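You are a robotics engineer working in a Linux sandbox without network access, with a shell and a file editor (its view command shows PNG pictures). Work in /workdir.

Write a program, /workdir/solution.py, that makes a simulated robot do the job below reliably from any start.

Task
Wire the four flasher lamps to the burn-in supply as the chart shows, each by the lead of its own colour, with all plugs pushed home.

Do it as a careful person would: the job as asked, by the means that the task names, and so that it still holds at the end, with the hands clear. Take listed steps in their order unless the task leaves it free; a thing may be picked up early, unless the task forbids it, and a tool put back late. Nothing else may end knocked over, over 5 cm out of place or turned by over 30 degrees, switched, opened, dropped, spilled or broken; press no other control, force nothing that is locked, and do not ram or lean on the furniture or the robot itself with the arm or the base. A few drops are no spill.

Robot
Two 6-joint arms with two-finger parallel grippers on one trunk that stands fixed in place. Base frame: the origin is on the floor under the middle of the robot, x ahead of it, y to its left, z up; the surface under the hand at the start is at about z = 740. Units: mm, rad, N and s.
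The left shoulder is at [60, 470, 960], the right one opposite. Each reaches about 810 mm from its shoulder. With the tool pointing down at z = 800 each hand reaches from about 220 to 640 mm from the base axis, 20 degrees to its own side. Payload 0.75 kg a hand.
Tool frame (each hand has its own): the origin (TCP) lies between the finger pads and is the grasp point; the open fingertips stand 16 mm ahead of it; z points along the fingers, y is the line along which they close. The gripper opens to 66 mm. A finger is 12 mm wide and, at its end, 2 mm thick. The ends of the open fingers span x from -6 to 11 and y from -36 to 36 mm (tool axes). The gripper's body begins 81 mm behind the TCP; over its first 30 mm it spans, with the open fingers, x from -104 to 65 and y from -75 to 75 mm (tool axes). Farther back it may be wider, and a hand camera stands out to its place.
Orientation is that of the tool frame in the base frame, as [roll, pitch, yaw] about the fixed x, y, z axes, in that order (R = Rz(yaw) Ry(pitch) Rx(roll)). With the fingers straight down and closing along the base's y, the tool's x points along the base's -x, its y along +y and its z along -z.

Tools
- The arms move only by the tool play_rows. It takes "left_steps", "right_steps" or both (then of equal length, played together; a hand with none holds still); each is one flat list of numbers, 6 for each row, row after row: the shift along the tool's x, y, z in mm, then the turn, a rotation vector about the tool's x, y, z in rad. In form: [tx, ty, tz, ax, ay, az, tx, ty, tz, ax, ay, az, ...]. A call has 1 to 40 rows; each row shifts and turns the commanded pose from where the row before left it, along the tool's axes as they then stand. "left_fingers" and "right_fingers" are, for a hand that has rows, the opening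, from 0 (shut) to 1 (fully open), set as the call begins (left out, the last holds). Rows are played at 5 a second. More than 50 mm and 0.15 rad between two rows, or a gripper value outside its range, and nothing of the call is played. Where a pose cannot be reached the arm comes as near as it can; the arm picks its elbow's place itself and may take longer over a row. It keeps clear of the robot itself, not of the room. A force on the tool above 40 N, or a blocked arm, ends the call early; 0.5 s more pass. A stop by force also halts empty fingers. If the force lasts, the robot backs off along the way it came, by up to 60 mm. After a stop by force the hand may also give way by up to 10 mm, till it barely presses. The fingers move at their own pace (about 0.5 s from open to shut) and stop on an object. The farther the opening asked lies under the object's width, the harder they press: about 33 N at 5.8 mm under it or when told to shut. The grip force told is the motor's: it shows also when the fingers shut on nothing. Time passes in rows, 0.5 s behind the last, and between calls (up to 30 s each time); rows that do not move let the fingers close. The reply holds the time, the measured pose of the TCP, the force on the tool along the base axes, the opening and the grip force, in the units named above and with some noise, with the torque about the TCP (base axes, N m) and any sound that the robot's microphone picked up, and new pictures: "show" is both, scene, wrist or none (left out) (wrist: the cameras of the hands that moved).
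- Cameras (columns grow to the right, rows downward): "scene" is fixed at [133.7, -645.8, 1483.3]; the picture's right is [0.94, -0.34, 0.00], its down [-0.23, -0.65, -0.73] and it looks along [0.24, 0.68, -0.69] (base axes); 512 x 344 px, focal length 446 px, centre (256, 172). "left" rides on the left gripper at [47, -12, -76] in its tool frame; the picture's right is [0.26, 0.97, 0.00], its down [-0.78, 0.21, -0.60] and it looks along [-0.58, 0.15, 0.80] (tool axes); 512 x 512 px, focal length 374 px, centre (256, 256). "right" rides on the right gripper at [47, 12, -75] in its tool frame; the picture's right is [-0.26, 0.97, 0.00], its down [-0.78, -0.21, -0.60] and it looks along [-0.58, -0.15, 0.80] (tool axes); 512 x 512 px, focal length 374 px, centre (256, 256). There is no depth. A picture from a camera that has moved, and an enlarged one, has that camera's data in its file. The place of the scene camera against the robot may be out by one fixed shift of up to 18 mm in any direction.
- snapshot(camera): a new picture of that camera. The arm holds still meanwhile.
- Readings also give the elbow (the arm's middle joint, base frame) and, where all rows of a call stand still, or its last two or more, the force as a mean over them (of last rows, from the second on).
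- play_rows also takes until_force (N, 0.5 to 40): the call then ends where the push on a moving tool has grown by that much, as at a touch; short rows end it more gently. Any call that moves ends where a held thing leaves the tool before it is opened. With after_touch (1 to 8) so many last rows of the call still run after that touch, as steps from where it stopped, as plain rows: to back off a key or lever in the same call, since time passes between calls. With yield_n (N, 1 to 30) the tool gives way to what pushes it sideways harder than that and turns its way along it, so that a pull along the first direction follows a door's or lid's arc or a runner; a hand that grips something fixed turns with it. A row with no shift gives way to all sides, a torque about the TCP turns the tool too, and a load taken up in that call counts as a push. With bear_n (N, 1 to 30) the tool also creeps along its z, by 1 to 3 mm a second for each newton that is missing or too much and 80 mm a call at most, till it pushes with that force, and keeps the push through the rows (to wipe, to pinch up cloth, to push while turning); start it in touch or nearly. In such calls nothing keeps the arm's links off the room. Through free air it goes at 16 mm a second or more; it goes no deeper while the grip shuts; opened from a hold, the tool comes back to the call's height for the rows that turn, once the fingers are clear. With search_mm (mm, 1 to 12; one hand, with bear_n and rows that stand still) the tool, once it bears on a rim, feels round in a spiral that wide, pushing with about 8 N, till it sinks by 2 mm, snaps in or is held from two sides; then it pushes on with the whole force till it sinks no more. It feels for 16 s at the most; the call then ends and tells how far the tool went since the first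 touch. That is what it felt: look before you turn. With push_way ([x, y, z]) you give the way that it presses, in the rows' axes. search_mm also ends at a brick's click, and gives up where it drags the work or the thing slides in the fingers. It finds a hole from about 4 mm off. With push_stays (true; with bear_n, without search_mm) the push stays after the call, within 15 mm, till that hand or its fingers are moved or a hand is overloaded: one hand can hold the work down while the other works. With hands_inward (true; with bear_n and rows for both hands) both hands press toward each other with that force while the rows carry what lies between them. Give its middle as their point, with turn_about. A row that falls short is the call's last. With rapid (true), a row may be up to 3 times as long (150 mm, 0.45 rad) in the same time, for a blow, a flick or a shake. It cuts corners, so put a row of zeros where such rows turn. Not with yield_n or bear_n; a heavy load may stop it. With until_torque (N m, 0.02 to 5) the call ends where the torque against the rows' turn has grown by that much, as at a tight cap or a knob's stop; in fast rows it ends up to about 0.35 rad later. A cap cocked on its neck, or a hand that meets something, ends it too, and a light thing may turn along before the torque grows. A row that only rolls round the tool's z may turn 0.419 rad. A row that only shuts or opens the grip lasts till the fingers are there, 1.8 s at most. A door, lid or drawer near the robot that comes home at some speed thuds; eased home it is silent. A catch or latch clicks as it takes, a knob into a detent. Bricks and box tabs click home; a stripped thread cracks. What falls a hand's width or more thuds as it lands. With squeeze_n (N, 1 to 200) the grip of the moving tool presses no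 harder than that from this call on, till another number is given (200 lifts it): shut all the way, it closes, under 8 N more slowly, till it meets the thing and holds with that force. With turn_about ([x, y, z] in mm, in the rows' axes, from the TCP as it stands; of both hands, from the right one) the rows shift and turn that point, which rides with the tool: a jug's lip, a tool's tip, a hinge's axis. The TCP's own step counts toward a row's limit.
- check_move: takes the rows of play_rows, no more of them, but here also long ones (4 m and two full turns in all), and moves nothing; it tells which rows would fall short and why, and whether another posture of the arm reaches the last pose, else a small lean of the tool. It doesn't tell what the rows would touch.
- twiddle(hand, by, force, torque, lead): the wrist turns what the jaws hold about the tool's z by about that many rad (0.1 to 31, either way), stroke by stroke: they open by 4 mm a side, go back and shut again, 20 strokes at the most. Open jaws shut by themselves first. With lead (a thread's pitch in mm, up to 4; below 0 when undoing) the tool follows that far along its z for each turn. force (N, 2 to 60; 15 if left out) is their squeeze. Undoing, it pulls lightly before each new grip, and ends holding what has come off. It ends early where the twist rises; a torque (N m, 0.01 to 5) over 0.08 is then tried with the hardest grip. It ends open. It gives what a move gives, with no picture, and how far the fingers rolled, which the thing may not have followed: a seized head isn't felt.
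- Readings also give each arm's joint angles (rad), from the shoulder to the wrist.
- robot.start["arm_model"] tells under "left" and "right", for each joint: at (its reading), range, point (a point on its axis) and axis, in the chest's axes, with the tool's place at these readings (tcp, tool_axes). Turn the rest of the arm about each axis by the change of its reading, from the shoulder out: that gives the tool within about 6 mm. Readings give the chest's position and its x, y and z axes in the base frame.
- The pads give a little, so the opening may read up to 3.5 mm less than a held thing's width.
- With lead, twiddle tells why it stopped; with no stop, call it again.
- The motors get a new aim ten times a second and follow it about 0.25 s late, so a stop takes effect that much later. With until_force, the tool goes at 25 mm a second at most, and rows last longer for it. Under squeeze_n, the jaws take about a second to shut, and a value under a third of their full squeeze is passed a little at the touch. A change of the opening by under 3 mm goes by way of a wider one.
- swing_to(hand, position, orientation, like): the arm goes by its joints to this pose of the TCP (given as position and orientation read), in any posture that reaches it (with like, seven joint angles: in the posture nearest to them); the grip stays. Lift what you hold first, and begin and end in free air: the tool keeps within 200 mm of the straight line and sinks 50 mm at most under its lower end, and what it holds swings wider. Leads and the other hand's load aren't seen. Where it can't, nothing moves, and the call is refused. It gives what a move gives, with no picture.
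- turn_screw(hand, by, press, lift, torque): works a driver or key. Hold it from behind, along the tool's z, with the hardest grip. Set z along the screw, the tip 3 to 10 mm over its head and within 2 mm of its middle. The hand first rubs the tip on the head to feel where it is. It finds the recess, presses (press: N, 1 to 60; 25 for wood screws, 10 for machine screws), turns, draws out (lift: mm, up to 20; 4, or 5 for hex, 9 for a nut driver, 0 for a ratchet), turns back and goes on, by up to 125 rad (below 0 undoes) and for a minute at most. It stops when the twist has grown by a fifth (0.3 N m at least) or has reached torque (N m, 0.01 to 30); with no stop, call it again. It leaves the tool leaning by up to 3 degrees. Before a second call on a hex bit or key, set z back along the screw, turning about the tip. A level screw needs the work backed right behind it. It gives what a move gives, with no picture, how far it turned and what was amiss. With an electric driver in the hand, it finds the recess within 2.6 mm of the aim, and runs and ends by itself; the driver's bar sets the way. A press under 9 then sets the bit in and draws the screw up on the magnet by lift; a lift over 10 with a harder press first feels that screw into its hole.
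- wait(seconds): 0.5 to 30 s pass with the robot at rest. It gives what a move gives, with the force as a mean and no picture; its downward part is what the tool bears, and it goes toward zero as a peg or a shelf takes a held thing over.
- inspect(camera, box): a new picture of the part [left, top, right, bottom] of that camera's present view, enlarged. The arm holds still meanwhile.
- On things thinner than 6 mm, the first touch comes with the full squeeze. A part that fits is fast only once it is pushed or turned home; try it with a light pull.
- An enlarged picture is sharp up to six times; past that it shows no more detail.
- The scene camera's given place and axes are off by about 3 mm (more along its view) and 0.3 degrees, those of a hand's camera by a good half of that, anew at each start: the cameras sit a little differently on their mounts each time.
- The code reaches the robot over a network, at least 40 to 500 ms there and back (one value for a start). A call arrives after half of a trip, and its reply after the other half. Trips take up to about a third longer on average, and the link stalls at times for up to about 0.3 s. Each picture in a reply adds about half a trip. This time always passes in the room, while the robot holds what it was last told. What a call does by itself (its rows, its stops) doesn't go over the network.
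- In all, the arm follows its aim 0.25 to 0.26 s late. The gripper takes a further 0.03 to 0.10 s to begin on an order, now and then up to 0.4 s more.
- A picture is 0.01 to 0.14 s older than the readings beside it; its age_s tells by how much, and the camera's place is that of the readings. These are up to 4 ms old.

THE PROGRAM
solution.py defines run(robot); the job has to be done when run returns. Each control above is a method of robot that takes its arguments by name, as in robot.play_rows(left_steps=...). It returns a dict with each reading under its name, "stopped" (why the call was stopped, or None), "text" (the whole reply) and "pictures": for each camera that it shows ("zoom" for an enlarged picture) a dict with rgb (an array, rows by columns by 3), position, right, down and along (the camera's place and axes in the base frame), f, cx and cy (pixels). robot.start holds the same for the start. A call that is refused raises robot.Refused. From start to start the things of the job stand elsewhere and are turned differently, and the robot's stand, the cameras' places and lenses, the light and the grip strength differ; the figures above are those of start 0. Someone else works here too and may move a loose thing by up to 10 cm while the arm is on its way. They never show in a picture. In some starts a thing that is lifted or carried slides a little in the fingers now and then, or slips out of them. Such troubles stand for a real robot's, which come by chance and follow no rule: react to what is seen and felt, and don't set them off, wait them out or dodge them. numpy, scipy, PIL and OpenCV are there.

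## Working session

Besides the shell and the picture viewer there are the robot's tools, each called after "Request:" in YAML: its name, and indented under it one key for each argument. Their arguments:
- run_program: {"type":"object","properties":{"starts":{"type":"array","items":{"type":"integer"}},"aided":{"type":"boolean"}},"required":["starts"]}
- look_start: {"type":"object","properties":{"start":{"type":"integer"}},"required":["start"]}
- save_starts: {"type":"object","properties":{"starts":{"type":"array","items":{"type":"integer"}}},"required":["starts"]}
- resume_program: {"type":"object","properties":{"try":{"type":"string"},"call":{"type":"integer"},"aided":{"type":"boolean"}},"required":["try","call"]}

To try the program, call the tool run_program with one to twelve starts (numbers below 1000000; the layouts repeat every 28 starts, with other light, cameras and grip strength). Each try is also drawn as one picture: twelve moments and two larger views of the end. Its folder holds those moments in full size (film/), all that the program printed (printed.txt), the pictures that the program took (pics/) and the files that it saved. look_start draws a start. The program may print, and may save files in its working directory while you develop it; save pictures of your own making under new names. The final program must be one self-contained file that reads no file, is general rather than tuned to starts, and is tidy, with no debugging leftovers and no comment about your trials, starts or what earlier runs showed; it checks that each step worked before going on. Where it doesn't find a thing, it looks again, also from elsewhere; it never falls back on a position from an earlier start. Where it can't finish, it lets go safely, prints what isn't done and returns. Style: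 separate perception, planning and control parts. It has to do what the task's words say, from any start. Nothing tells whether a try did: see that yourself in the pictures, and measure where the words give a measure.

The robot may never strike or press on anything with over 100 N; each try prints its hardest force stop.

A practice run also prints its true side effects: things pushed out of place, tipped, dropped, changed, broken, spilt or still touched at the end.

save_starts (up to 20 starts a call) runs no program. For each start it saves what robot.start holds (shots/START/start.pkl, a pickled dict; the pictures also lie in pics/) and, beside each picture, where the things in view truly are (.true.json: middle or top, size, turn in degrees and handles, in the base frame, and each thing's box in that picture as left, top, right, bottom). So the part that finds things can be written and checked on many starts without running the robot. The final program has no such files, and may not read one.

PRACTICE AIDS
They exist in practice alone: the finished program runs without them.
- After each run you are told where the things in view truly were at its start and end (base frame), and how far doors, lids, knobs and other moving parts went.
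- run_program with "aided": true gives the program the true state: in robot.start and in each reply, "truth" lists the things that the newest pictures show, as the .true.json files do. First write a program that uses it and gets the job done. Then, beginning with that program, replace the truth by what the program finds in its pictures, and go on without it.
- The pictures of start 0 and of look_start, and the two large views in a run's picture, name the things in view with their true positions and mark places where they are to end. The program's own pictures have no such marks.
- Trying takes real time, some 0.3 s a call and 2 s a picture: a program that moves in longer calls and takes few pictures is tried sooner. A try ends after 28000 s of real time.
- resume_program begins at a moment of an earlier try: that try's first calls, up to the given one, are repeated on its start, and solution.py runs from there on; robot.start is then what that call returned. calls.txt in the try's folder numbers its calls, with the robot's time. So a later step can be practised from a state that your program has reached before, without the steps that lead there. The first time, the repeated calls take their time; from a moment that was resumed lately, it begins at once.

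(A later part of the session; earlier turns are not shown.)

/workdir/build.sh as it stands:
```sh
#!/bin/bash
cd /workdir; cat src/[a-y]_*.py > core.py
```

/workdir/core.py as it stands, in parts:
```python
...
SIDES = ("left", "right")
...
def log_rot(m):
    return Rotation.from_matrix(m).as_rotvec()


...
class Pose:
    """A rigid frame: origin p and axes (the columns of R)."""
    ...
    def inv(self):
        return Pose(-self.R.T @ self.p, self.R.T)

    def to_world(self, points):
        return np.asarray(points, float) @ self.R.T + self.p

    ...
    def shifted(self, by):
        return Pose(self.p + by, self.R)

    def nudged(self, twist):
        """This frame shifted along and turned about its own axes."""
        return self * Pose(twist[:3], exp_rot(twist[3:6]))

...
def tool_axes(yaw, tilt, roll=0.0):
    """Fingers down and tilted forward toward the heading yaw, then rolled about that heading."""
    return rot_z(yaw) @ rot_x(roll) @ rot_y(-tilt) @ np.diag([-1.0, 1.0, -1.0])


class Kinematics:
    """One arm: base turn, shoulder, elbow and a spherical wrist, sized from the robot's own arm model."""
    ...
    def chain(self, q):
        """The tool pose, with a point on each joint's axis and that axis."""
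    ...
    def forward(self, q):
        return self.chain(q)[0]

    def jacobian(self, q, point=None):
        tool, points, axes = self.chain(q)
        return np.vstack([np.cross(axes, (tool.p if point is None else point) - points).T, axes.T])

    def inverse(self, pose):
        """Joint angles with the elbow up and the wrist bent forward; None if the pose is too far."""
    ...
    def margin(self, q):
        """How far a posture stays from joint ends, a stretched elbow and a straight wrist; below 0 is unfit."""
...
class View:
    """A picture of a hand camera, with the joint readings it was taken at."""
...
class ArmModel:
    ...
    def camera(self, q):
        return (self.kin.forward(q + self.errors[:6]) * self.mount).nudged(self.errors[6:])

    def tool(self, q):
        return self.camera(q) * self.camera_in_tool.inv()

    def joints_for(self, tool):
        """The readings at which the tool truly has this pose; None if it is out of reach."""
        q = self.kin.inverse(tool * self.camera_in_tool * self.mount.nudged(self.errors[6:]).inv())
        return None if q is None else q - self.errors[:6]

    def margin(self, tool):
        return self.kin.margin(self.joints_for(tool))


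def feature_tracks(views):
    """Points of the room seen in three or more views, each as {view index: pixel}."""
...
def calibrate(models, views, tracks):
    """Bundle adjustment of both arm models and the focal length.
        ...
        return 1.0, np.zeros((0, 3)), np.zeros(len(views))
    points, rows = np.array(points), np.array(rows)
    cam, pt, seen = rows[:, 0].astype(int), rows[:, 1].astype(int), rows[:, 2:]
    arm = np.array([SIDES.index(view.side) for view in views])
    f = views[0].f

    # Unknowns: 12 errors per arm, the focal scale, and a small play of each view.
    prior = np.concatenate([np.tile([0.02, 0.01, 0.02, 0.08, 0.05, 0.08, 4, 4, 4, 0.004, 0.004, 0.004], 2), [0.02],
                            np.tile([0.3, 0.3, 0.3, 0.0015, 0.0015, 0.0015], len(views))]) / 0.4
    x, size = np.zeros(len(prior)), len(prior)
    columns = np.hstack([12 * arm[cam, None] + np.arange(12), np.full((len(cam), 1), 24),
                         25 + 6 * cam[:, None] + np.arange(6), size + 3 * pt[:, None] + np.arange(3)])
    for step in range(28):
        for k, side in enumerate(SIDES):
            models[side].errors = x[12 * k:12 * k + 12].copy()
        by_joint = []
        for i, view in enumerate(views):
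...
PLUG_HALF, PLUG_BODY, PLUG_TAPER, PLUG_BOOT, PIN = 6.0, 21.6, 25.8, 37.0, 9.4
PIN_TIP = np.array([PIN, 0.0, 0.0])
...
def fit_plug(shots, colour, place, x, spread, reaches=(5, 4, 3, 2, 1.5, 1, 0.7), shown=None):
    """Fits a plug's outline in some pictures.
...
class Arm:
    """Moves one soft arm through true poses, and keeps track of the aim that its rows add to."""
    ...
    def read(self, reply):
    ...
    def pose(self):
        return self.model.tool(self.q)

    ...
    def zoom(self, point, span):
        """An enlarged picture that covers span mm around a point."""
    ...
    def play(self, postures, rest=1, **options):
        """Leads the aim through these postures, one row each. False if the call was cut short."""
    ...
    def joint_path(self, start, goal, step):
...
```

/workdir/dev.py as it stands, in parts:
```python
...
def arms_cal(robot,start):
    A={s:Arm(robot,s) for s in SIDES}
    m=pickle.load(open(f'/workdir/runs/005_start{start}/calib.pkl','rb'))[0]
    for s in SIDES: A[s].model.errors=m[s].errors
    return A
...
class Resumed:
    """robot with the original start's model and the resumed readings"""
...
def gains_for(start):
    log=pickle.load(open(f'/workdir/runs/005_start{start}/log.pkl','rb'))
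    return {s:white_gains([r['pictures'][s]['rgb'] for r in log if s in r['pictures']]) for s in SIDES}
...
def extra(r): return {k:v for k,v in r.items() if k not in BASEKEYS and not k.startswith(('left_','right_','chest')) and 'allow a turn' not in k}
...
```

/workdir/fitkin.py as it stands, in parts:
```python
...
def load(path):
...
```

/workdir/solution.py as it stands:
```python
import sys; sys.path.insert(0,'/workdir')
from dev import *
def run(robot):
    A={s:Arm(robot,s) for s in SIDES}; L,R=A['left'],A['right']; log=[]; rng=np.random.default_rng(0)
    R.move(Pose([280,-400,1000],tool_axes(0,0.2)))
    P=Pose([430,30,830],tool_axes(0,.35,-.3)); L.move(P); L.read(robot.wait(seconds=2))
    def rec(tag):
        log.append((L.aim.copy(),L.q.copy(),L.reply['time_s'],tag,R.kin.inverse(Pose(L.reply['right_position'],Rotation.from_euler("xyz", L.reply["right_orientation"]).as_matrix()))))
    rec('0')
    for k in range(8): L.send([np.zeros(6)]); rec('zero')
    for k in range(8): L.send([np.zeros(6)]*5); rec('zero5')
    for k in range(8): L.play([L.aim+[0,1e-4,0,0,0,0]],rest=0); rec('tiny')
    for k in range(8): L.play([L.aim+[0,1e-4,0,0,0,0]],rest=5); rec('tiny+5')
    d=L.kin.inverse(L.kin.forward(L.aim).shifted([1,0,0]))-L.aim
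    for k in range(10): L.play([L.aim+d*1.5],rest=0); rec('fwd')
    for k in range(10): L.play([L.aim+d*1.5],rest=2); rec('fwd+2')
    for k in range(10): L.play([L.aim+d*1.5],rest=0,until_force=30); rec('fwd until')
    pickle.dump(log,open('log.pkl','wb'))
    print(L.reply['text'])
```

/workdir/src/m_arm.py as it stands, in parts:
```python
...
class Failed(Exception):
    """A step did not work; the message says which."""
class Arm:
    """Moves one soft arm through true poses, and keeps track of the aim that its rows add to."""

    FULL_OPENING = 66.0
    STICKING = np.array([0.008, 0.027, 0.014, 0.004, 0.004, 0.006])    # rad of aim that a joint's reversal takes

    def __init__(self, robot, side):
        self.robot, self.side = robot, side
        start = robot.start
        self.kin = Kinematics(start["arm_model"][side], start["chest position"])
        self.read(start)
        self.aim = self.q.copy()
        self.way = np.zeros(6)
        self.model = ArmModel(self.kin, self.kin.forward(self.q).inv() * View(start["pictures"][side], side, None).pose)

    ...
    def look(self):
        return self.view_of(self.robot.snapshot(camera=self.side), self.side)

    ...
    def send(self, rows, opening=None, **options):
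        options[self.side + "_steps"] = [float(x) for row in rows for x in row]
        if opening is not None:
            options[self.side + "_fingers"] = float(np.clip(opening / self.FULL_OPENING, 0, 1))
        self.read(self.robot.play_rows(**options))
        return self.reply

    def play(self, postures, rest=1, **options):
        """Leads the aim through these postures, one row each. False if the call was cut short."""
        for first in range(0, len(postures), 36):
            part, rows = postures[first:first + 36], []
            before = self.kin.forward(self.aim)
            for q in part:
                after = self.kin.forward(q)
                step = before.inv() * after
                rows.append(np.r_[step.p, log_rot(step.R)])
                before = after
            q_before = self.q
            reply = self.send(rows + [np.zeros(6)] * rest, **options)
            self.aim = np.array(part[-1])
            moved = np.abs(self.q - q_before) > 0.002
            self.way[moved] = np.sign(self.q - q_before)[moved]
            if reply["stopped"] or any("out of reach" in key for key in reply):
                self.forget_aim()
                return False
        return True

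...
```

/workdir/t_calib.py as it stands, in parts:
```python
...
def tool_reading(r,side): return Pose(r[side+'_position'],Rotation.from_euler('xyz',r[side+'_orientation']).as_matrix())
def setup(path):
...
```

```bash
cd /workdir && cat > t_f.py <<'E'
from dev import *
np.set_printoptions(precision=1)
log=pickle.load(open('runs/013_start0/log.pkl','rb'))
s0=pickle.load(open('shots/0/start.pkl','rb'))
kin=Kinematics(s0['arm_model']['left'],s0['chest position'])
for a,q,t,tag,qr in log: print('%6.1f %-10s'%(t,tag),(q-a)*1e3,kin.forward(q).p-kin.forward(a).p,(qr-log[0][4])*1e3)
E
python3 t_f.py
```

```text
   8.1 0          [  1.6  -4.8 -11.4  13.3   7.2 -11.6] [ 0.1 -3.7  5.9] [0. 0. 0. 0. 0. 0.]
   9.0 zero       [  2.1  -4.4 -11.6   9.7   8.4  -8.5] [ 0.1 -3.5  5.7] [-0.3 -0.1  0.1 -0.1  0.1  0.7]
   9.9 zero       [  2.2  -4.5 -10.7   9.5   7.6  -8.2] [ 0.  -3.4  5.5] [-0.1 -0.4  0.6 -0.2 -0.2  1. ]
  10.9 zero       [ 1.9 -4.5 -9.6  9.4  6.4 -8.2] [ 0.  -3.2  5.2] [-0.6 -0.4  1.  -0.1 -0.5  0.5]
  11.8 zero       [ 1.8 -4.4 -9.   9.3  5.7 -8.2] [ 0.  -3.1  5. ] [-0.9 -0.9  1.3 -0.  -0.4  0.2]
  12.7 zero       [  0.9  -4.1  -9.1  12.9   6.4 -11.3] [ 0.  -2.9  4.8] [-0.9 -0.8  1.6 -0.  -0.7  0.2]
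  13.7 zero       [  1.2  -3.1 -11.2  11.2   9.2  -9.7] [ 0.1 -2.9  4.7] [-1.4 -1.   1.7  0.1 -0.7 -0.3]
  14.6 zero       [  1.1  -3.  -10.6  11.1   8.5  -9.7] [ 0.1 -2.8  4.5] [-1.2 -1.3  2.2  0.  -0.9 -0.1]
  15.5 zero       [  1.   -2.9 -10.1  11.1   7.9  -9.7] [ 0.1 -2.7  4.3] [-1.6 -1.4  2.3  0.1 -0.9 -0.6]
  17.2 zero5      [ 1.1 -2.2 -9.4 10.6  6.6 -9.1] [ 0.  -2.7  3.8] [-2.4 -1.8  3.6  0.2 -1.8 -1.4]
  18.9 zero5      [ 1.5 -1.7 -9.7  8.6  8.2 -7.1] [-0.1 -2.5  3.5] [-2.2 -2.2  3.8  0.2 -1.7 -1.2]
  20.7 zero5      [ 1.4 -1.6 -9.2  8.6  7.5 -7. ] [-0.1 -2.4  3.3] [-2.7 -2.2  4.2  0.3 -2.1 -1.7]
  22.4 zero5      [ -0.4  -2.2  -9.2  14.4   8.5 -14.7] [ 0.1 -2.   3.5] [-3.  -2.7  4.5  0.4 -1.9 -2. ]
  24.2 zero5      [ -0.5  -2.1  -8.6  14.4   7.8 -14.7] [ 0.1 -1.9  3.3] [-3.5 -2.8  4.6  0.4 -1.9 -2.5]
  25.9 zero5      [ -0.6  -2.   -8.   14.3   7.1 -14.7] [ 0.1 -1.8  3.1] [-3.5 -2.8  4.9  0.4 -2.3 -2.5]
  27.6 zero5      [ -0.3  -1.8  -7.1  13.    6.9 -13.2] [-0.1 -1.6  2.7] [-4.  -2.9  5.   0.5 -2.2 -3. ]
  29.3 zero5      [ -0.6  -1.5  -6.9  13.    6.4 -13.5] [ 0.  -1.5  2.5] [-3.8 -3.2  5.2  0.5 -2.1 -2.8]
  30.3 tiny       [ -0.7  -1.7  -6.4  13.    5.9 -13.6] [ 0.  -1.4  2.5] [-4.3 -3.4  5.3  0.6 -2.1 -3.3]
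  31.2 tiny       [ -0.7  -1.6  -6.3  13.    5.7 -13.5] [ 0.  -1.4  2.4] [-4.3 -3.4  5.3  0.6 -2.1 -3.3]
  32.1 tiny       [ -0.9  -1.8  -5.8  13.    5.3 -13.6] [ 0.  -1.3  2.4] [-4.3 -3.4  5.3  0.6 -2.1 -3.3]
  33.0 tiny       [ -0.7  -0.9  -6.   12.7   4.6 -13.2] [ 0.  -1.4  2. ] [-4.3 -3.4  5.3  0.6 -2.1 -3.3]
  34.0 tiny       [ -0.9  -1.1  -5.5  12.7   4.1 -13.2] [ 0.  -1.4  2. ] [-4.3 -3.6  4.4  0.6 -1.  -3.4]
  34.9 tiny       [ -0.9  -1.2  -5.5  12.7   4.1 -13.2] [ 0.  -1.4  2. ] [-4.3 -3.6  4.4  0.6 -1.  -3.4]
  35.8 tiny       [ -0.9  -1.1  -5.4  12.6   3.9 -13.2] [ 0.1 -1.4  2. ] [-4.3 -3.6  4.4  0.6 -1.  -3.4]
  36.8 tiny       [ -1.   -1.3  -4.9  12.6   3.4 -13.2] [ 0.1 -1.3  2. ] [-4.3 -3.6  4.4  0.6 -1.  -3.4]
  38.7 tiny+5     [ -1.3  -0.4  -7.3  14.4   7.5 -14.4] [ 0.1 -1.2  1.9] [-4.7 -3.7  4.5  0.7 -1.  -3.9]
  40.6 tiny+5     [ -1.2  -0.9  -6.6  14.3   7.1 -14.3] [-0.  -1.1  2. ] [-4.7 -3.7  4.5  0.7 -1.  -3.9]
  42.5 tiny+5     [ -1.3  -1.1  -6.1  14.3   6.7 -14.3] [-0.  -1.   1.9] [-4.7 -3.7  4.5  0.7 -1.  -3.9]
  44.4 tiny+5     [ -1.5  -1.3  -5.6  14.3   6.2 -14.4] [-0.  -0.9  1.9] [-5.2 -3.8  4.6  0.8 -1.  -4.4]
  46.4 tiny+5     [ -1.6  -1.   -5.8  14.4   6.1 -14.6] [ 0.1 -0.9  1.8] [-3.3 -3.3  4.2 -1.5 -0.3 -1.7]
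  48.3 tiny+5     [ -1.8  -1.2  -5.3  14.4   5.7 -14.7] [ 0.1 -0.8  1.8] [-3.3 -3.3  4.2 -1.5 -0.3 -1.7]
  50.2 tiny+5     [ -1.8  -1.1  -5.3  14.3   5.4 -14.6] [ 0.1 -0.9  1.8] [-3.8 -3.4  4.3 -1.5 -0.3 -2.2]
  52.2 tiny+5     [ -1.8   0.1  -5.8  14.1   4.7 -14.4] [ 0.2 -1.   1.3] [-3.8 -3.4  4.3 -1.5 -0.3 -2.2]
  53.1 fwd        [ 0.7 -2.2 -1.  11.7  2.6 -9.9] [-1.3 -1.1  1.2] [-3.8 -3.4  4.3 -1.5 -0.3 -2.2]
  54.0 fwd        [ 3.2 -5.   4.2  9.3  0.5 -5.5] [-2.8 -1.1  1.2] [-3.1 -4.7  5.4 -2.4 -1.9 -1.1]
  55.0 fwd        [ 3.8 -7.6  7.4 11.2  2.5 -7.6] [-3.9 -0.6  1.4] [-3.1 -4.7  5.4 -2.4 -1.9 -1.1]
  55.9 fwd        [  3.3 -10.1   6.5  12.5   4.4  -7.6] [-3.6 -0.7  3. ] [-3.1 -4.7  5.4 -2.4 -1.9 -1.1]
  56.8 fwd        [  3.8 -11.4   4.9   9.9   6.4  -5.9] [-3.3 -0.9  4.2] [-3.5 -4.9  5.5 -2.3 -1.9 -1.7]
  57.7 fwd        [  2.5  -7.7   2.8  11.8   4.4 -10.2] [-2.6 -1.1  2.9] [-3.5 -4.9  5.2 -2.3 -1.5 -1.7]
  58.6 fwd        [  2.8 -10.1   5.   11.5   4.7  -9.6] [-2.9 -0.8  3.5] [-3.5 -4.9  5.2 -2.3 -1.5 -1.7]
  59.6 fwd        [ 2.2 -9.8  3.  10.6  6.7 -7.7] [-2.4 -0.7  3.9] [-3.5 -4.9  5.2 -2.3 -1.5 -1.7]
  60.5 fwd        [ 4.7 -9.   3.7  9.8  5.3 -6.4] [-3.5 -1.6  3.3] [-3.5 -4.9  5.2 -2.3 -1.5 -1.7]
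  61.4 fwd        [  4.  -11.1   4.7   8.9   6.6  -4.5] [-3.3 -1.   4.1] [-3.5 -4.9  5.2 -2.3 -1.5 -1.7]
  62.7 fwd+2      [  3.6 -10.1   5.9   8.6   4.5  -4.5] [-3.2 -0.8  3.3] [-3.5 -4.9  5.2 -2.3 -1.5 -1.7]
  64.1 fwd+2      [  1.8 -10.8   5.7  12.6   6.3  -8.6] [-2.9 -0.3  3.6] [-3.5 -4.9  5.2 -2.3 -1.5 -1.7]
  65.4 fwd+2      [  4.  -12.2   8.6  11.3   5.   -6.3] [-4.1 -0.6  3.5] [-3.5 -4.9  5.2 -2.3 -1.5 -1.7]
  66.7 fwd+2      [ 4.  -8.2  2.2  9.7  9.2 -5.1] [-3.4 -1.1  3.2] [-4.  -5.1  5.3 -2.2 -1.5 -2.2]
  68.0 fwd+2      [ 5.6 -9.8  7.1  7.8  6.2 -1.8] [-4.4 -1.   2.7] [-4.  -5.1  5.3 -2.2 -1.5 -2.2]
  69.4 fwd+2      [ 2.6 -7.9  0.9 11.4  8.6 -6.7] [-2.6 -1.1  3.5] [-4.  -5.1  5.3 -2.2 -1.5 -2.2]
  70.7 fwd+2      [ 4.1 -8.8  4.1  9.7  6.7 -3.7] [-3.5 -1.2  3.1] [-4.  -5.1  5.3 -2.2 -1.5 -2.2]
  72.0 fwd+2      [ 5.4 -9.1  5.   8.4  6.3 -1.3] [-4.1 -1.5  3. ] [-4.  -5.1  5.3 -2.2 -1.5 -2.2]
  73.4 fwd+2      [ 3.2 -9.5  4.2  9.9  7.3 -4.5] [-3.2 -0.8  3.4] [-4.  -5.1  5.3 -2.2 -1.5 -2.2]
  74.7 fwd+2      [ 3.5 -5.5  0.8  9.2  7.  -3.5] [-2.8 -1.4  2.3] [-4.  -5.1  5.3 -2.2 -1.5 -2.2]
  75.6 fwd until  [ 3.4 -5.8  0.6  7.9  6.3 -4.9] [-2.5 -1.4  2.6] [-4.  -5.1  5.3 -2.2 -1.5 -2.2]
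  76.5 fwd until  [ 2.8 -7.2  2.5  7.9  5.9 -5.3] [-2.5 -0.9  2.8] [-4.  -5.1  5.3 -2.2 -1.5 -2.2]
  77.5 fwd until  [ 5.6 -6.2  3.2  4.   4.8  2.4] [-3.4 -1.7  2.1] [-4.  -5.1  5.  -2.2 -1.1 -2.2]
  78.4 fwd until  [ 6.1 -7.   3.5  4.7  5.2  0.7] [-3.8 -1.9  2.4] [-4.  -5.1  5.  -2.2 -1.1 -2.2]
  79.3 fwd until  [ 5.7 -8.2  4.8  4.5  6.   2.7] [-3.9 -1.4  2.6] [-4.  -5.1  5.  -2.2 -1.1 -2.2]
  80.2 fwd until  [ 5.7 -9.8  6.4  4.2  6.2  3.1] [-4.  -1.2  3. ] [-4.5 -5.1  5.7 -2.1 -1.8 -2.7]
  81.2 fwd until  [ 6.9 -4.8  0.6  3.1  7.3  5.2] [-3.8 -2.3  2. ] [-4.5 -5.1  5.7 -2.1 -1.8 -2.7]
  82.1 fwd until  [ 6.8 -7.7  5.4  3.9  5.4  2.9] [-4.4 -1.8  2.2] [-4.5 -5.1  5.7 -2.1 -1.8 -2.7]
  83.1 fwd until  [ 5.7 -8.6  5.   3.1  6.8  4.5] [-3.8 -1.3  2.7] [-4.5 -5.1  5.7 -2.1 -1.8 -2.7]
  84.0 fwd until  [ 4.5 -7.4  3.6  4.9  7.   0.3] [-3.3 -1.1  2.6] [-4.5 -5.1  5.7 -2.1 -1.8 -2.7]
```

```bash
cd /workdir && cat t_calib.py && cat > t_f.py <<'E'
from dev import *
np.set_printoptions(precision=1)
log=pickle.load(open('runs/005_start0/log.pkl','rb'))
s0=pickle.load(open('shots/0/start.pkl','rb'))
class Rb: start=s0
L=Arm(Rb,'left'); D=[];E=[];F=[]
for r in log:
    if 'left' not in r['pictures']: continue
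    L.read(r); q1=L.q.copy(); qj=np.array(r['left_joint angles'])[Kinematics.JOINTS]
    v=View(r['pictures']['left'],'left',None); qc=L.kin.inverse(v.pose*L.model.mount.inv())
    D.append((q1-qj)*1e3); E.append((qc-qj)*1e3)
    F.append(np.r_[L.kin.forward(qj).p-L.reading.p, 1e3*log_rot(L.kin.forward(qj).R.T@L.reading.R),(L.kin.forward(qj)*L.model.mount).p-v.pose.p,1e3*log_rot((L.kin.forward(qj)*L.model.mount).R.T@v.pose.R)])
for X in (D,E,F): X=np.array(X); print(X[:8]); print('mean',X.mean(0),'std',X.std(0))
print(r['left_position'],r['left_orientation'],r['left_joint angles'],{k:v for k,v in list(r['pictures'].values())[0].items() if k!='rgb'})
E
python3 t_f.py
```

```text
import pickle,sys,time
from core import *
np.set_printoptions(precision=2,suppress=True,linewidth=170)
def tool_reading(r,side): return Pose(r[side+'_position'],Rotation.from_euler('xyz',r[side+'_orientation']).as_matrix())
def setup(path):
    log=pickle.load(open(path+'/log.pkl','rb')); s0=log[0]; models={}
    for side in SIDES:
        kin=Kinematics(s0['arm_model'][side],s0['chest position'])
        v=View(s0['pictures'][side],side,None)
        models[side]=ArmModel(kin,tool_reading(s0,side).inv()*v.pose)
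    V=[]
    for r in log[1:]:
        for side in SIDES:
            if side in r['pictures']:
                v=View(r['pictures'][side],side,None); m=models[side]
                v.q=m.kin.inverse(Pose(r[side+'_position'],v.pose.R@m.mount.R.T)); v.r=r
                if m.kin.margin(v.q)>-0.1: V.append(v)
    for side in SIDES:
        st=np.array([cv2.cvtColor(v.rgb,cv2.COLOR_RGB2GRAY) for v in V if v.side==side])
        m=cv2.dilate((np.percentile(st,75,axis=0)<65).astype(np.uint8),np.ones((15,15)))>0
        for v in V:
            if v.side==side: v.fingers=m
    return log,models,V
if __name__=='__main__':
  for path in sys.argv[1:]:
    log,models,V=setup(path); k=models['left'].kin; print(k.upper,k.fore,k.hand,k.crank,k.shoulder,len(V))
    print(np.std([v.q-np.array(v.r[v.side+'_joint angles'])[k.JOINTS] for v in V],0)*1000)
    p0=[v.pose for v in V]; ref=None; rng=np.random.default_rng(0)
    for n in (99,8,8,8,5):
        for v,p in zip(V,p0): v.pose=p
        S=[]
        for side in SIDES:
            c=[v for v in V if v.side==side]; S+=[c[i] for i in rng.permutation(len(c))[:min(n,30)]]
        t=time.time(); tr=feature_tracks(S); t1=time.time(); fs,P,cnt=calibrate(models,S,tr)
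        print(n,'f',round(fs,4),len(P),cnt.min(),np.median(cnt),'t',round(t1-t,1),round(time.time()-t1,1))
        C=[models[v.side].camera(v.q) for v in V]
        if ref is None:
            ref=C; pickle.dump((models,fs,P),open(path+'/calib.pkl','wb'))
            for side in SIDES: print('    ',models[side].errors*([57.3]*6+[1]*3+[57.3]*3))
        else:
            for side in SIDES:
                E=np.array([np.r_[a.p-b.p,57.3*log_rot(a.R@b.R.T)] for a,b,v in zip(C,ref,V) if v.side==side]); print('    ',E.mean(0),E.std(0))
[[ 0.5  1.  -0.9 -2.2 -0.4  1.7]
 [-1.3  0.8  1.1  4.1 -1.6 -3.2]
 [-0.5  0.3  1.8  0.5 -2.  -0. ]
 [ 0.2 -0.1  0.1  0.4 -1.3 -0.6]
 [-0.4  0.4  2.6  0.3 -1.5  2.5]
 [-1.8  1.1 -1.4 -0.4  0.  -1.7]
 [ 0.5 -0.8  2.4 -0.4 -2.2  0.9]
 [-0.7 -0.2 -0.1 -0.1 -0.7  0.3]]
mean [-0.1 -0.1  0.4 -0.4 -0.7  1.1] std [0.8 0.8 1.2 2.7 1.3 2.9]
[[ 0.5  1.  -0.9 -2.2 -0.4  1.7]
 [-2.2  4.2  0.   4.5 -3.9 -4.5]
 [-0.1  2.6  1.  -4.9 -2.9  5.4]
 [-2.   1.9 -0.9  0.6 -2.6 -3.1]
 [-1.7  1.8  1.2 -1.1 -1.2  1.6]
 [-2.9  7.4 -5.   2.9 -2.6 -5.2]
 [ 0.6  0.9  1.8 -2.2 -1.3  2.6]
 [ 0.1  0.9 -0.5 -2.1  0.9  1.8]]
mean [-1.4  2.8 -1.4 -3.1 -1.6  2.5] std [ 1.5  1.9  2.5 11.9  1.7 12.2]
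[[-0.3  0.1  0.2 -1.  -1.9 -1.2 -0.2  0.3  0.3 -2.1  1.1 -0.7]
 [-0.1 -0.3  0.3  0.1 -1.3 -2.1 -0.6 -0.4  1.2 -1.6  2.6 -1.6]
 [ 0.1 -0.4  0.5 -0.3 -0.1 -1.  -0.1 -0.2  1.2 -1.2  2.1  0.3]
 [-0.1  0.2 -0.1  0.3 -1.3  0.5 -1.1 -0.1  0.6 -2.3 -0.4  0.4]
 [ 0.2 -0.5  1.  -0.5  1.5 -2.6 -0.6 -0.4  1.   0.5  3.  -0.3]
 [-0.7 -0.4 -0.  -1.1 -0.2  0.5 -2.2 -0.1  0.7 -2.3  1.4  0.6]
 [ 0.3  0.   0.3  1.  -0.3  0.3  0.1 -0.   0.9 -1.4  0.7  0.6]
 [-0.4 -0.1 -0.1  0.5 -0.4 -0.9 -0.2 -0.   0.3 -1.7  1.5  0.3]]
mean [-0.   0.   0.   0.  -0.6 -0.7 -0.9 -0.1  0.7 -1.8  0.7 -0.4] std [0.3 0.3 0.4 1.  1.1 0.9 0.7 0.3 0.4 1.  0.9 1. ]
[294.1, 399.0, 1035.6] [3.136, 0.178, 3.032] [0.33, -0.492, 0.0, 2.131, -0.045, 1.332, 0.227] {'position': array([ 242.6, -343.4,  950.3]), 'right': array([0.3, 0.7, 0.7]), 'down': array([ 0.1, -0.7,  0.7]), 'along': array([ 0.9, -0.1, -0.3]), 'f': 374.0, 'cx': 256.0, 'cy': 256.0, 'age_s': 0.033}
```

```bash
cd /workdir && cat > t_f.py <<'E'
from t_calib import *
import core,inspect
src=inspect.getsource(core.calibrate).replace('[0.3, 0.3, 0.3, 0.0015, 0.0015, 0.0015]','[1,1,1,.005,.005,.005]').replace('[0.02],','[1e-5],')
exec(src,core.__dict__)
for path in ('runs/005_start0','runs/005_start18'):
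    log,models,V=setup(path); p0=[v.pose for v in V]
    V=[v for v in V if models[v.side].kin.margin(v.q)>-.05][::2]; p0=[v.pose for v in V]
    tr=feature_tracks(V)
    Q={'cam':[v.q for v in V],'joint':[np.array(v.r[v.side+'_joint angles'])[Kinematics.JOINTS] for v in V],'pose':[models[v.side].kin.inverse(tool_reading(v.r,v.side)) for v in V]}
    Q['mean']=[(a+b)/2 for a,b in zip(Q['joint'],Q['pose'])]
    for name,qs in Q.items():
        for v,p,q in zip(V,p0,qs): v.pose=p; v.q=q
        fs,P,cnt=core.calibrate(models,V,tr)
        E=[]
        for v,c in zip(V,cnt):
            if c>60:
                d=models[v.side].camera(v.q).inv()*v.pose; E.append(np.r_[d.p,1e3*log_rot(d.R)])
        print(path,name,len(E),1.48*np.median(np.abs(E),0),np.std(E,0))
E
python3 t_f.py
```

```text
runs/005_start0 cam 40 [0.29 0.24 0.23 0.59 0.79 0.53] [0.32 0.24 0.24 0.6  0.9  0.65]
runs/005_start0 joint 40 [0.32 0.32 0.3  1.01 1.19 1.42] [0.4  0.33 0.32 0.88 1.14 1.09]
runs/005_start0 pose 40 [0.25 0.24 0.26 0.67 1.17 0.58] [0.31 0.24 0.25 0.8  1.14 0.72]
runs/005_start0 mean 40 [0.25 0.27 0.21 0.83 1.05 0.72] [0.33 0.26 0.26 0.71 1.02 0.82]
runs/005_start18 cam 38 [0.21 0.32 0.32 0.78 0.63 0.71] [0.32 0.29 0.32 0.89 0.7  0.84]
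runs/005_start18 joint 38 [0.28 0.32 0.35 1.15 1.01 1.36] [0.33 0.32 0.35 1.06 1.17 1.13]
runs/005_start18 pose 38 [0.21 0.34 0.32 1.07 0.83 0.71] [0.32 0.29 0.32 0.98 0.71 0.89]
runs/005_start18 mean 38 [0.24 0.32 0.31 0.88 0.87 0.72] [0.31 0.29 0.32 0.93 0.79 0.88]
```

```bash
cd /workdir && ls runs/009_start0 runs/010_start0; cat runs/010_start0/solution.py 2>/dev/null | head -50; python3 -c "
import pickle,sys; sys.path.insert(0,'/workdir'); import core
s=pickle.load(open('runs/009_start0/state.pkl','rb')); print(s); print(s[0].p,s[0].R)"
```

```text
runs/009_start0:
a0.png
a1.png
calls.txt
film
film.png
pics
printed.txt
solution.py
state.pkl

runs/010_start0:
calls.txt
film
film.png
pics
printed.txt
solution.py
import sys; sys.path.insert(0,'/workdir')
from dev import *
def run(robot):
    robot=Resumed(robot,0); A=arms_cal(robot,0); L,R=A['left'],A['right']; G=gains_for(0)
    r=robot.wait(seconds=0.5); L.read(r); R.read(r)
    held,L.aim,R.aim=pickle.load(open('/workdir/runs/009_start0/state.pkl','rb'))
    def inhand(held):
        v=L.zoom((L.pose*held).to_world([-12,0,0]),60); v.gains=G['left']; P=L.pose*held
        x,sh=fit_plug([v],'blue',P.nudged,np.zeros(6),np.array([3,2,3,.02,.05,.02]),shown=lambda s:(s[:,1]>-3)|(s[:,0]<-23))
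        print('inhand',x*[1,1,1,57,57,57],round(sh,2)); return held.nudged(x),v
    S=Pose([522.5,110,774.5])
    def tip(): 
        P=S.inv()*L.pose*held; return np.r_[P.to_world(PIN_TIP),log_rot(P.R)*57.3]
    print(tip())
    way=[float(x) for x in held.R[:,0]]
    for n in (6,10,14,18):
        r=L.send([np.zeros(6)]*8,bear_n=n,push_way=way,yield_n=2); print(n,tip(),L.force,extra(r),r['stopped'])
    held,v=inhand(held); print(tip()); R.zoom(S.to_world([-15,0,0]),60)
(<core.Pose object at 0x7f30d2027230>, array([ 0.79686095,  0.79887489,  1.31415659, -0.43419075,  0.81533331,
        1.05925034]), array([ 0.74269889,  0.83383998,  1.34127232,  0.87951801,  0.49777526,
       -1.22275699]))
[-15.07518013  -0.44569649  17.74968299] [[-9.36038015e-01 -2.43256004e-02 -3.51057119e-01]
 [-2.57758938e-02  9.99667599e-01 -5.42071460e-04]
 [ 3.50953613e-01  8.54141152e-03 -9.36353889e-01]]
```

```bash
cd /workdir && cat > solution.py <<'E'
import sys; sys.path.insert(0,'/workdir')
from dev import *
K=np.array([90,265,227,40,60,10.])
def run(robot):
    robot=Resumed(robot,0); A=arms_cal(robot,0); L,R=A['left'],A['right']; G=gains_for(0)
    r=robot.wait(seconds=0.5); L.read(r); R.read(r)
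    held,L.aim,R.aim=pickle.load(open('/workdir/runs/009_start0/state.pkl','rb'))
    def inhand(held):
        v=L.zoom((L.pose*held).to_world([-12,0,0]),60); v.gains=G['left']; P=L.pose*held
        x,sh=fit_plug([v],'blue',P.nudged,np.zeros(6),np.array([3,2,3,.02,.05,.02]),shown=lambda s:(s[:,1]>-3)|(s[:,0]<-23))
        print('inhand',x*[1,1,1,57,57,57],round(sh,2)); return held.nudged(x),v
    S=Pose([522.5,110,774.5])
    def tip(): 
        P=S.inv()*L.pose*held; return np.r_[P.to_world(PIN_TIP),log_rot(P.R)*57.3]
    def at(x,y=0,z=0): return L.model.joints_for(S*Pose([x-PIN,y,z])*held.inv())
    print(tip())
    L.play(L.joint_path(L.aim,L.aim+at(-24)-L.q,8)); print(tip())
    for x in (-12,-6,-2):
        L.play(L.joint_path(L.aim,L.aim+at(x)-L.q,5)); print(x,tip(),L.force,(L.aim-L.q)*1e3)
    lag=L.aim-L.q; f0=L.force.copy()
    def push(F,ahead):
        t=tip(); q=at(t[0]+ahead); J=L.kin.jacobian(L.q+L.model.errors[:6],(L.pose*held).to_world(PIN_TIP))[:3]/1000
        L.play(L.joint_path(L.aim,q+lag+J.T@(S.R[:,0]*F)/K,6),rest=3); print('F',F,tip(),L.force-f0,extra(L.reply),L.reply['stopped'])
    push(0,4.5)
    for F in (3,6,9,12,15,18): push(F,1.5)
    held,v=inhand(held); print(tip()); R.zoom(S.to_world([-15,0,0]),60)
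    for F in (22,26): push(F,1.5)
    held,v=inhand(held); print(tip()); R.zoom(S.to_world([-15,0,0]),60)
    for F in (10,0,-4,-8): push(F,0)
    held,v=inhand(held); print(tip()); R.zoom(S.to_world([-15,0,0]),60)
E
```

```text
(no output)
```

Request:
resume_program:
  try: "009_start0"
  call: 47

```text
start 0: the program ran to its end; ended at 87 s after 24 calls; force stops 1, the hardest at 40 N; side effects: bi blue lead b is still touched; picture: runs/014_start0/film.png
truly, at the start (base frame, mm): blue lead middle [336.0, 239.0, 742.0]; blue plug middle [332.0, 115.0, 746.0], turned 105.0 degrees; blue plug middle [375.0, 122.0, 746.0], turned 105.0 degrees; yellow lead middle [490.0, 100.0, 742.0]; yellow plug middle [434.0, 2.0, 746.0], turned 52.0 degrees; yellow plug middle [470.0, -24.0, 746.0], turned 60.0 degrees; green lead middle [427.0, -312.0, 742.0]; green plug middle [379.0, -198.0, 746.0], turned -72.0 degrees; green plug middle [421.0, -189.0, 746.0], turned -86.0 degrees; red lead middle [395.0, -178.0, 744.0]; red plug middle [373.0, -57.0, 746.0], turned -104.0 degrees; red plug middle [417.0, -60.0, 746.0], turned -72.0 degrees; parts holder middle [483.0, 408.0, 748.0], turned -90.0 degrees
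truly, at the end (base frame, mm): blue lead middle [379.0, 198.0, 750.0]; blue plug middle [510.0, 115.0, 778.0], turned -130.0 degrees; yellow lead middle [490.0, 100.0, 742.0]; yellow plug middle [434.0, 2.0, 746.0], turned 52.0 degrees; yellow plug middle [470.0, -24.0, 746.0], turned 60.0 degrees; green lead middle [427.0, -312.0, 742.0]; green plug middle [379.0, -198.0, 746.0], turned -72.0 degrees; green plug middle [421.0, -189.0, 746.0], turned -86.0 degrees; red lead middle [395.0, -178.0, 744.0]; red plug middle [373.0, -57.0, 746.0], turned -104.0 degrees; red plug middle [417.0, -60.0, 746.0], turned -72.0 degrees; timer card middle [525.0, 385.0, 769.0], turned -90.0 degrees; orange terminal plug middle [483.0, 385.0, 760.0], turned 90.0 degrees; yellow fuse middle [439.0, 385.0, 760.0], turned 0.0 degrees; wiring chart middle [786.0, 56.0, 873.0], turned -91.0 degrees; parts holder middle [483.0, 408.0, 748.0], turned -90.0 degrees
[-2.93 -1.11 -0.17 -0.03 -0.08  0.3 ]
[-23.33   1.95 -11.     0.58   0.66  -0.16]
-12 [-17.42  -0.15  -3.7    0.28   0.38  -0.2 ] [-1.3  0.1 -2.6] [ -4.55 -21.38  -0.85 -13.95  -4.38   4.82]
-6 [-3.77 -2.36  9.13 -0.38 -0.82  0.05] [-2.3  1.9  0. ] [-6.9  -8.16  3.01 -6.77 -8.46 -1.19]
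-2 [-1.36 -1.48  5.9  -0.5  -0.61  0.06] [-6.5  4.9  0.7] [-8.72  4.45 -3.2  -1.74 -2.67 -9.  ]
F 0 [ 0.92 -1.26  1.81 -0.29  0.17 -0.1 ] [-1.07  1.3   2.49] {} None
F 3 [ 2.12 -1.01  1.61 -0.19  0.16 -0.24] [-0.58 -0.7   2.71] {} None
F 6 [ 3.49 -1.06  1.8  -0.4   0.03 -0.31] [-5.35  0.53  2.42] {} None
F 9 [ 7.85 -1.19  1.68 -0.16 -0.27 -0.74] [-6.61  0.12  0.78] {'heard': 'snap'} None
F 12 [ 8.31 -1.16  1.71 -0.07 -0.1  -0.83] [-16.79   5.46   4.35] {} None
F 15 [ 8.3  -1.23  1.58  0.04 -0.09 -0.79] [-17.72   2.8    4.85] {} None
F 18 [ 8.38 -1.33  1.46  0.15 -0.09 -0.81] [-22.88   4.63   5.22] {} None
inhand [ 0.11  0.31 -0.16 -0.03 -0.28  0.49] 0.68
[ 8.59 -0.76  1.39  0.18 -0.4  -0.35]
F 22 [ 8.61 -1.17  1.37  0.25 -0.4  -0.88] [-25.89   3.96   3.91] {} None
F 26 [ 8.34 -1.03  1.77  0.71 -0.3  -1.35] [-31.41   6.71   4.03] {'stops so far': '1, the hardest at 40 N', 'stopped in row 4 (left hand)': 'the force on the tool passed its limit at 40 N (the readings are from after the stop); the commanded pose is now the measured one'} stopped in row 4 (left hand): the force on the tool passed its limit at 40 N (the readings are from after the stop); the commanded pose is now the measured one
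inhand [ 0.03  0.15 -0.06 -0.01 -0.06  0.55] 0.72
[ 8.57 -0.51  1.82  0.76 -0.43 -0.77]
F 10 [ 8.6  -0.86  1.35  0.43 -0.27 -0.84] [-11.85   0.62   4.47] {'stops so far': '1, the hardest at 40 N'} None
F 0 [ 8.49 -0.68  1.4   0.07 -0.03 -0.41] [-1.   -0.44  6.22] {'stops so far': '1, the hardest at 40 N'} None
F -4 [ 8.41 -0.65  1.54 -0.04 -0.08 -0.33] [ 5.86 -3.76  5.25] {'stops so far': '1, the hardest at 40 N'} None
F -8 [ 8.3  -0.54  1.61 -0.14  0.03 -0.2 ] [ 9.67 -3.19  4.01] {'stops so far': '1, the hardest at 40 N'} None
inhand [-0.16  0.07  0.2   0.01 -0.35  0.1 ] 0.72
[ 8.34  0.13  1.96  0.02 -0.37 -0.09]
```

```bash
cd /workdir
python3 - <<'E'
s=open('src/m_arm.py').read()
a=s.index('    def play(self'); 
new='''    def play(self, aims, rest=1, **options):
        """Leads the aim through these postures, in rows as long as they may be. False if it was cut short."""
        path = [self.aim]
        for aim in aims:
            path += self.joint_path(path[-1], aim, 48.0, 0.145)
        poses = [self.kin.forward(aim) for aim in path]
        steps = [before.inv() * after for before, after in zip(poses, poses[1:])]
        rows = [np.r_[step.p, log_rot(step.R)] for step in steps] + [np.zeros(6)] * rest
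        self.aim = path[-1]
        for first in range(0, len(rows), 40):
            reply = self.send(rows[first:first + 40], **options)
            if reply["stopped"] or any("out of reach" in key for key in reply):
                self.aim = self.q.copy()
                return False
        return True

    def joint_path(self, start, goal, shift, turn):
        """Even steps to the goal, each within this shift and turn of the tool."""
        count = 1
        while True:
            path = [start + (goal - start) * k / count for k in range(count + 1)]
            poses = [self.kin.forward(q) for q in path]
            need = max(max(np.linalg.norm(b.p - a.p) / shift, np.linalg.norm(log_rot(a.R.T @ b.R)) / turn)
                       for a, b in zip(poses, poses[1:]))
            if need <= 1:
                return path[1:]
            count = max(count + 1, int(count * need))

    def posture(self, pose):
        q = self.model.joints_for(pose)
        if self.kin.margin(q) < -0.07:
            raise Failed(f"the {self.side} hand can't reach a pose on its way")
        return q

    def move(self, *poses, step=30.0, **options):
        """Through true poses. Each joint is aimed ahead by the lag it last showed when turning that way."""
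        start, aims = self.q, []
        at, lag, way = self.q, self.aim - self.q, np.zeros(6)
        for pose in poses:
            goal = self.posture(pose)
            turns = np.abs(goal - at) > self.RESOLUTION
            way = np.where(turns, np.sign(goal - at), way)
            lag = np.where(turns, self.bias + way * self.friction, lag)
            aims += [q + lag for q in self.joint_path(at, goal, step, 0.11)]
            at = goal
        if not self.play(aims, **options):
            return False
        self.learn_lag((at - self.q) * (way != 0), way, np.abs(at - start)[:3].max() > 0.1)
        return True

    def learn_lag(self, miss, way, far):
        """A joint that ends short after a reversal nearby has more friction than thought; else its bias is off."""
        miss = np.clip(miss, -0.015, 0.015) * self.LEARNING
        reversed_here = (way * self.way < 0) & (not far)
        friction = np.clip(self.friction + reversed_here * way * miss / 2, 0.3 * self.FRICTION, 1.6 * self.FRICTION)
        self.bias += miss - way * (friction - self.friction)
        self.friction, self.way = friction, np.where(way != 0, way, self.way)

    def settle(self, pose, within=0.8, tries=5, point=(0, 0, 0)):
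        """Corrects the pose until that point of the tool is within so many mm of its place. Returns the miss."""
        for attempt in range(tries + 1):
            miss = np.linalg.norm(self.pose.to_world(point) - pose.to_world(point))
            if miss <= within or attempt == tries or not self.move(pose, step=8.0):
                return miss

    def grip(self, opening, rows=3, **options):
        self.send([np.zeros(6)] * rows, opening, **options)
        return self.width


'''
s=s[:a]+new
s=s.replace('''    STICKING = np.array([0.008, 0.027, 0.014, 0.004, 0.004, 0.006])    # rad of aim that a joint's reversal takes
''','''    FRICTION = np.array([0.004, 0.012, 0.006, 0.002, 0.002, 0.003])    # rad by which a turning joint trails its aim
    RESOLUTION = np.array([0.0008, 0.0012, 0.0015, 0.003, 0.002, 0.004])    # the least turn worth asking for
    LEARNING = np.array([0.9, 0.9, 0.8, 0.6, 0.6, 0.6])
    STIFFNESS = np.array([90.0, 265.0, 227.0, 40.0, 60.0, 10.0])    # N m per rad
''').replace('''        self.way = np.zeros(6)
''','''        self.way, self.bias, self.friction = np.zeros(6), np.zeros(6), self.FRICTION.copy()
''')
open('src/m_arm.py','w').write(s)
E
./build.sh; cat > solution.py <<'E'
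import sys; sys.path.insert(0,'/workdir')
from dev import *
np.set_printoptions(precision=1)
def run(robot):
    A={s:Arm(robot,s) for s in SIDES}; L,R=A['left'],A['right']; rng=np.random.default_rng(0)
    R.move(Pose([280,-400,1000],tool_axes(0,0.2))); E=[]
    for P in (Pose([500,30,830],tool_axes(0,.35,-.3)),Pose([450,330,830],tool_axes(0,.35,0)),Pose([500,-80,830],tool_axes(0,.35,-.7)),Pose([450,150,830],tool_axes(0,.35,0))):
      for rep in range(2):
        e=[]
        L.move(P.shifted([-70,0,40]),P.shifted([-40,0,5]),P.shifted([-22,0,0])); e.append(L.pose.p-P.p-[-22,0,0])
        for x in (-12,-6,-2,2):
            if x==-6: P=P.shifted([0,*rng.normal(size=2)*1.0])
            L.move(P.shifted([x,0,0]),step=8); e.append(L.pose.p-P.p-[x,0,0])
        print(*e,L.bias*1e3,L.friction*1e3)
      e=[]
      for k in range(4):
        T=P.shifted(rng.normal(size=3)*3); L.move(T,step=8); e.append(L.pose.p-T.p); L.move(T,step=8); e.append(L.pose.p-T.p)
      print('   small',*e)
E
```

```text
(no output)
```

Request:
run_program:
  starts: [0]

```text
start 0: the program ran to its end; ended at 101 s after 73 calls; force stops 0; side effects: none; picture: runs/015_start0/film.png
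truly, at the start (base frame, mm): blue lead middle [336.0, 239.0, 742.0]; blue plug middle [332.0, 115.0, 746.0], turned 105.0 degrees; blue plug middle [375.0, 122.0, 746.0], turned 105.0 degrees; yellow lead middle [490.0, 100.0, 742.0]; yellow plug middle [434.0, 2.0, 746.0], turned 52.0 degrees; yellow plug middle [470.0, -24.0, 746.0], turned 60.0 degrees; green lead middle [427.0, -312.0, 742.0]; green plug middle [379.0, -198.0, 746.0], turned -72.0 degrees; green plug middle [421.0, -189.0, 746.0], turned -86.0 degrees; red lead middle [395.0, -178.0, 744.0]; red plug middle [373.0, -57.0, 746.0], turned -104.0 degrees; red plug middle [417.0, -60.0, 746.0], turned -72.0 degrees; parts holder middle [483.0, 408.0, 748.0], turned -90.0 degrees
truly, at the end (base frame, mm): blue lead middle [336.0, 239.0, 742.0]; blue plug middle [332.0, 115.0, 746.0], turned 105.0 degrees; blue plug middle [375.0, 122.0, 746.0], turned 105.0 degrees; yellow lead middle [490.0, 100.0, 742.0]; yellow plug middle [434.0, 2.0, 746.0], turned 52.0 degrees; yellow plug middle [470.0, -24.0, 746.0], turned 60.0 degrees; green lead middle [427.0, -312.0, 742.0]; green plug middle [379.0, -198.0, 746.0], turned -72.0 degrees; green plug middle [421.0, -189.0, 746.0], turned -86.0 degrees; red lead middle [395.0, -178.0, 744.0]; red plug middle [373.0, -57.0, 746.0], turned -104.0 degrees; red plug middle [417.0, -60.0, 746.0], turned -72.0 degrees; parts holder middle [483.0, 408.0, 748.0], turned -90.0 degrees; buzzer middle [439.0, 431.0, 761.0], turned -90.0 degrees; black knob middle [353.0, 415.0, 749.0], turned -90.0 degrees; scrap tray middle [433.0, -500.0, 755.0], turned -90.0 degrees
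[ 0.4  1.4 -3.1] [-0.9 -0.7 -0.5] [-1.1 -1.1  0. ] [ 0.   1.3 -1.1] [ 0.4 -0.1  0. ] [-0.1 -6.1 -0.8 -3.8 -0.3 -3. ] [ 4. 12.  6.  2.  2.  3.]
[1.6 1.4 0.6] [-2.1 -1.   0.8] [ 0.4 -0.6 -0.4] [-0.8 -1.  -0.2] [ 0.9  1.3 -0.4] [  3.3  -5.9   1.5 -12.3  -3.2   7. ] [ 4. 12.  6.  2.  2.  3.]
   small [ 0.1 -1.3 -2.7] [-0.9  0.9  0.1] [-0.1 -0.3 -1.4] [-1.   0.9 -1.2] [0.9 0.8 0.8] [-2.1  1.  -2.6] [-0.5  1.9 -2.1] [-0.1 -0.  -0.9]
[-4.2 -0.4 -1.1] [-1.2 -0.1 -1.1] [ 0.2 -2.5 -0.1] [ 0.4  0.3 -0.7] [-0.1 -0.5 -0.2] [  1.9  -7.7   0.2 -30.2  -1.   20.4] [ 4.2 17.5  9.6  3.2  3.2  4.8]
[ 0.6 -1.4 -1.1] [ 0.2 -1.1  1.3] [-0.5  0.  -0.9] [ 0.8 -0.1  0.6] [-0.3  1.  -0.2] [  1.   -7.   -5.7 -23.6   8.7  12.3] [ 4.2 17.5  9.6  1.4  1.6  4.8]
   small [ 1.3 -0.3  4.4] [-0.9 -1.  -1.6] [-0.4 -2.1  2. ] [-1.2 -0.8 -0.2] [-0.1 -0.3 -0.2] [-0.3 -0.2 -0.4] [1.7 0.4 0.6] [0.  1.4 0.3]
[ 1.6  3.7 -0.4] [-0.2 -0.9 -1.4] [ 1.4  1.1 -0.2] [-1.5 -0.4 -0.1] [1.1 0.3 0.5] [  1.5  -4.7   5.6 -10.3  -7.2   5. ] [ 3.8 10.   7.7  3.2  0.6  4.3]
[-0.1  0.6 -0.6] [-0.5 -0.8  0.1] [0.1 1.1 0. ] [-1.  -0.4  0.4] [ 0.3 -0.6  0.3] [-1.  -2.8  4.  -1.9 -8.3 -5.6] [ 3.8 10.   7.7  3.2  0.6  4.3]
   small [ -0.9   0.8 -10. ] [-0.6  1.1 -1.5] [ 2.1 -0.2 -0.2] [ 0.5  0.3 -0.7] [-1.4 -0.7 -0.7] [-0.8 -0.3  0. ] [1.4 0.3 0.2] [-0.4 -0.8  0.8]
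[0.3 0.5 3.1] [-0.1 -0.4 -1. ] [-0.2 -0.7 -0.1] [-0.7 -0.3 -0.3] [-0.2  0.2  0.1] [  2.9  -3.7  -2.3 -15.2   0.5   5.5] [ 5.3 15.3  7.2  3.2  2.1  4.8]
[ 0.1 -0.6 -0.2] [-0.2  0.3  0.4] [-0.1 -0.1  0.1] [-0.3  0.3 -0.3] [ 0.7  0.8 -0.9] [  2.9  -5.5  -2.8 -12.    0.8   1.3] [ 5.3 15.3  7.2  3.2  0.9  4.8]
   small [-0.1 -2.6  4.1] [ 0.4 -0.2  0.1] [-0.2  0.5 -0.1] [ 0.4 -0.6  0.7] [ 0.7  1.9 -1. ] [-0.3 -0.2  0.2] [-0.6 -0.4  0.3] [ 0.2 -0.2  0.5]
```

```bash
cd /workdir && python3 - <<'E'
s=open('src/m_arm.py').read()
a=s.index('    def move(self'); b=s.index('    def settle(')
s=s[:a]+'''    def move(self, *poses, step=30.0, **options):
        """Through true poses. Each joint is aimed ahead by its friction and by the sag it last showed."""
        start, aims = self.q, []
        at, lag, way = self.q, self.aim - self.q, np.zeros(6)
        for pose in poses:
            goal = self.posture(pose)
            turns = np.abs(goal - at) > self.RESOLUTION
            way = np.where(turns, np.sign(goal - at), way)
            lag = np.where(turns, self.bias + way * self.friction(goal), lag)
            aims += [q + lag for q in self.joint_path(at, goal, step, 0.11)]
            at = goal
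        if not self.play(aims, **options):
            return False
        gain = 1.0 if np.abs(at - start)[:3].max() > 0.1 else 0.6
        self.bias += gain * self.LEARNING * np.clip(at - self.q, -0.015, 0.015) * (way != 0)
        return True

    def friction(self, q):
        """By how much each turning joint trails its aim; the shoulder's share grows with the reach."""
        reach = np.hypot(*(self.kin.chain(q)[1][3] - self.kin.shoulder)[:2])
        return self.FRICTION * [1, reach / 500, 1, 1, 1, 1]

'''+s[b:]
s=s.replace('[0.004, 0.012, 0.006, 0.002, 0.002, 0.003])    # rad by which a turning joint trails its aim','[0.004, 0.013, 0.006, 0.002, 0.002, 0.003])')
s=s.replace('''        self.way, self.bias, self.friction = np.zeros(6), np.zeros(6), self.FRICTION.copy()
''','''        self.bias = np.zeros(6)
''').replace('[0.9, 0.9, 0.8, 0.6, 0.6, 0.6]','[0.9, 1.0, 0.9, 0.7, 0.7, 0.7]')
open('src/m_arm.py','w').write(s)
E
./build.sh; cat > solution.py <<'E'
import sys; sys.path.insert(0,'/workdir')
from dev import *
def run(robot):
    A=arms_cal(robot,0); L,R=A['left'],A['right']; out=[]
    R.move(Pose([330,-330,960],tool_axes(1.45,0.9)))
    for yaw,op in ((0,12),(-.8,12),(-1.57,12),(-1.57,40),(0.9,12)):
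        L.move(Pose([330,20,900],tool_axes(yaw,0.0)),opening=op); L.grip(op)
        v=R.look(); out.append((v,L.pose))
    pickle.dump(out,open('v.pkl','wb'))
E
```

```text
(no output)
```

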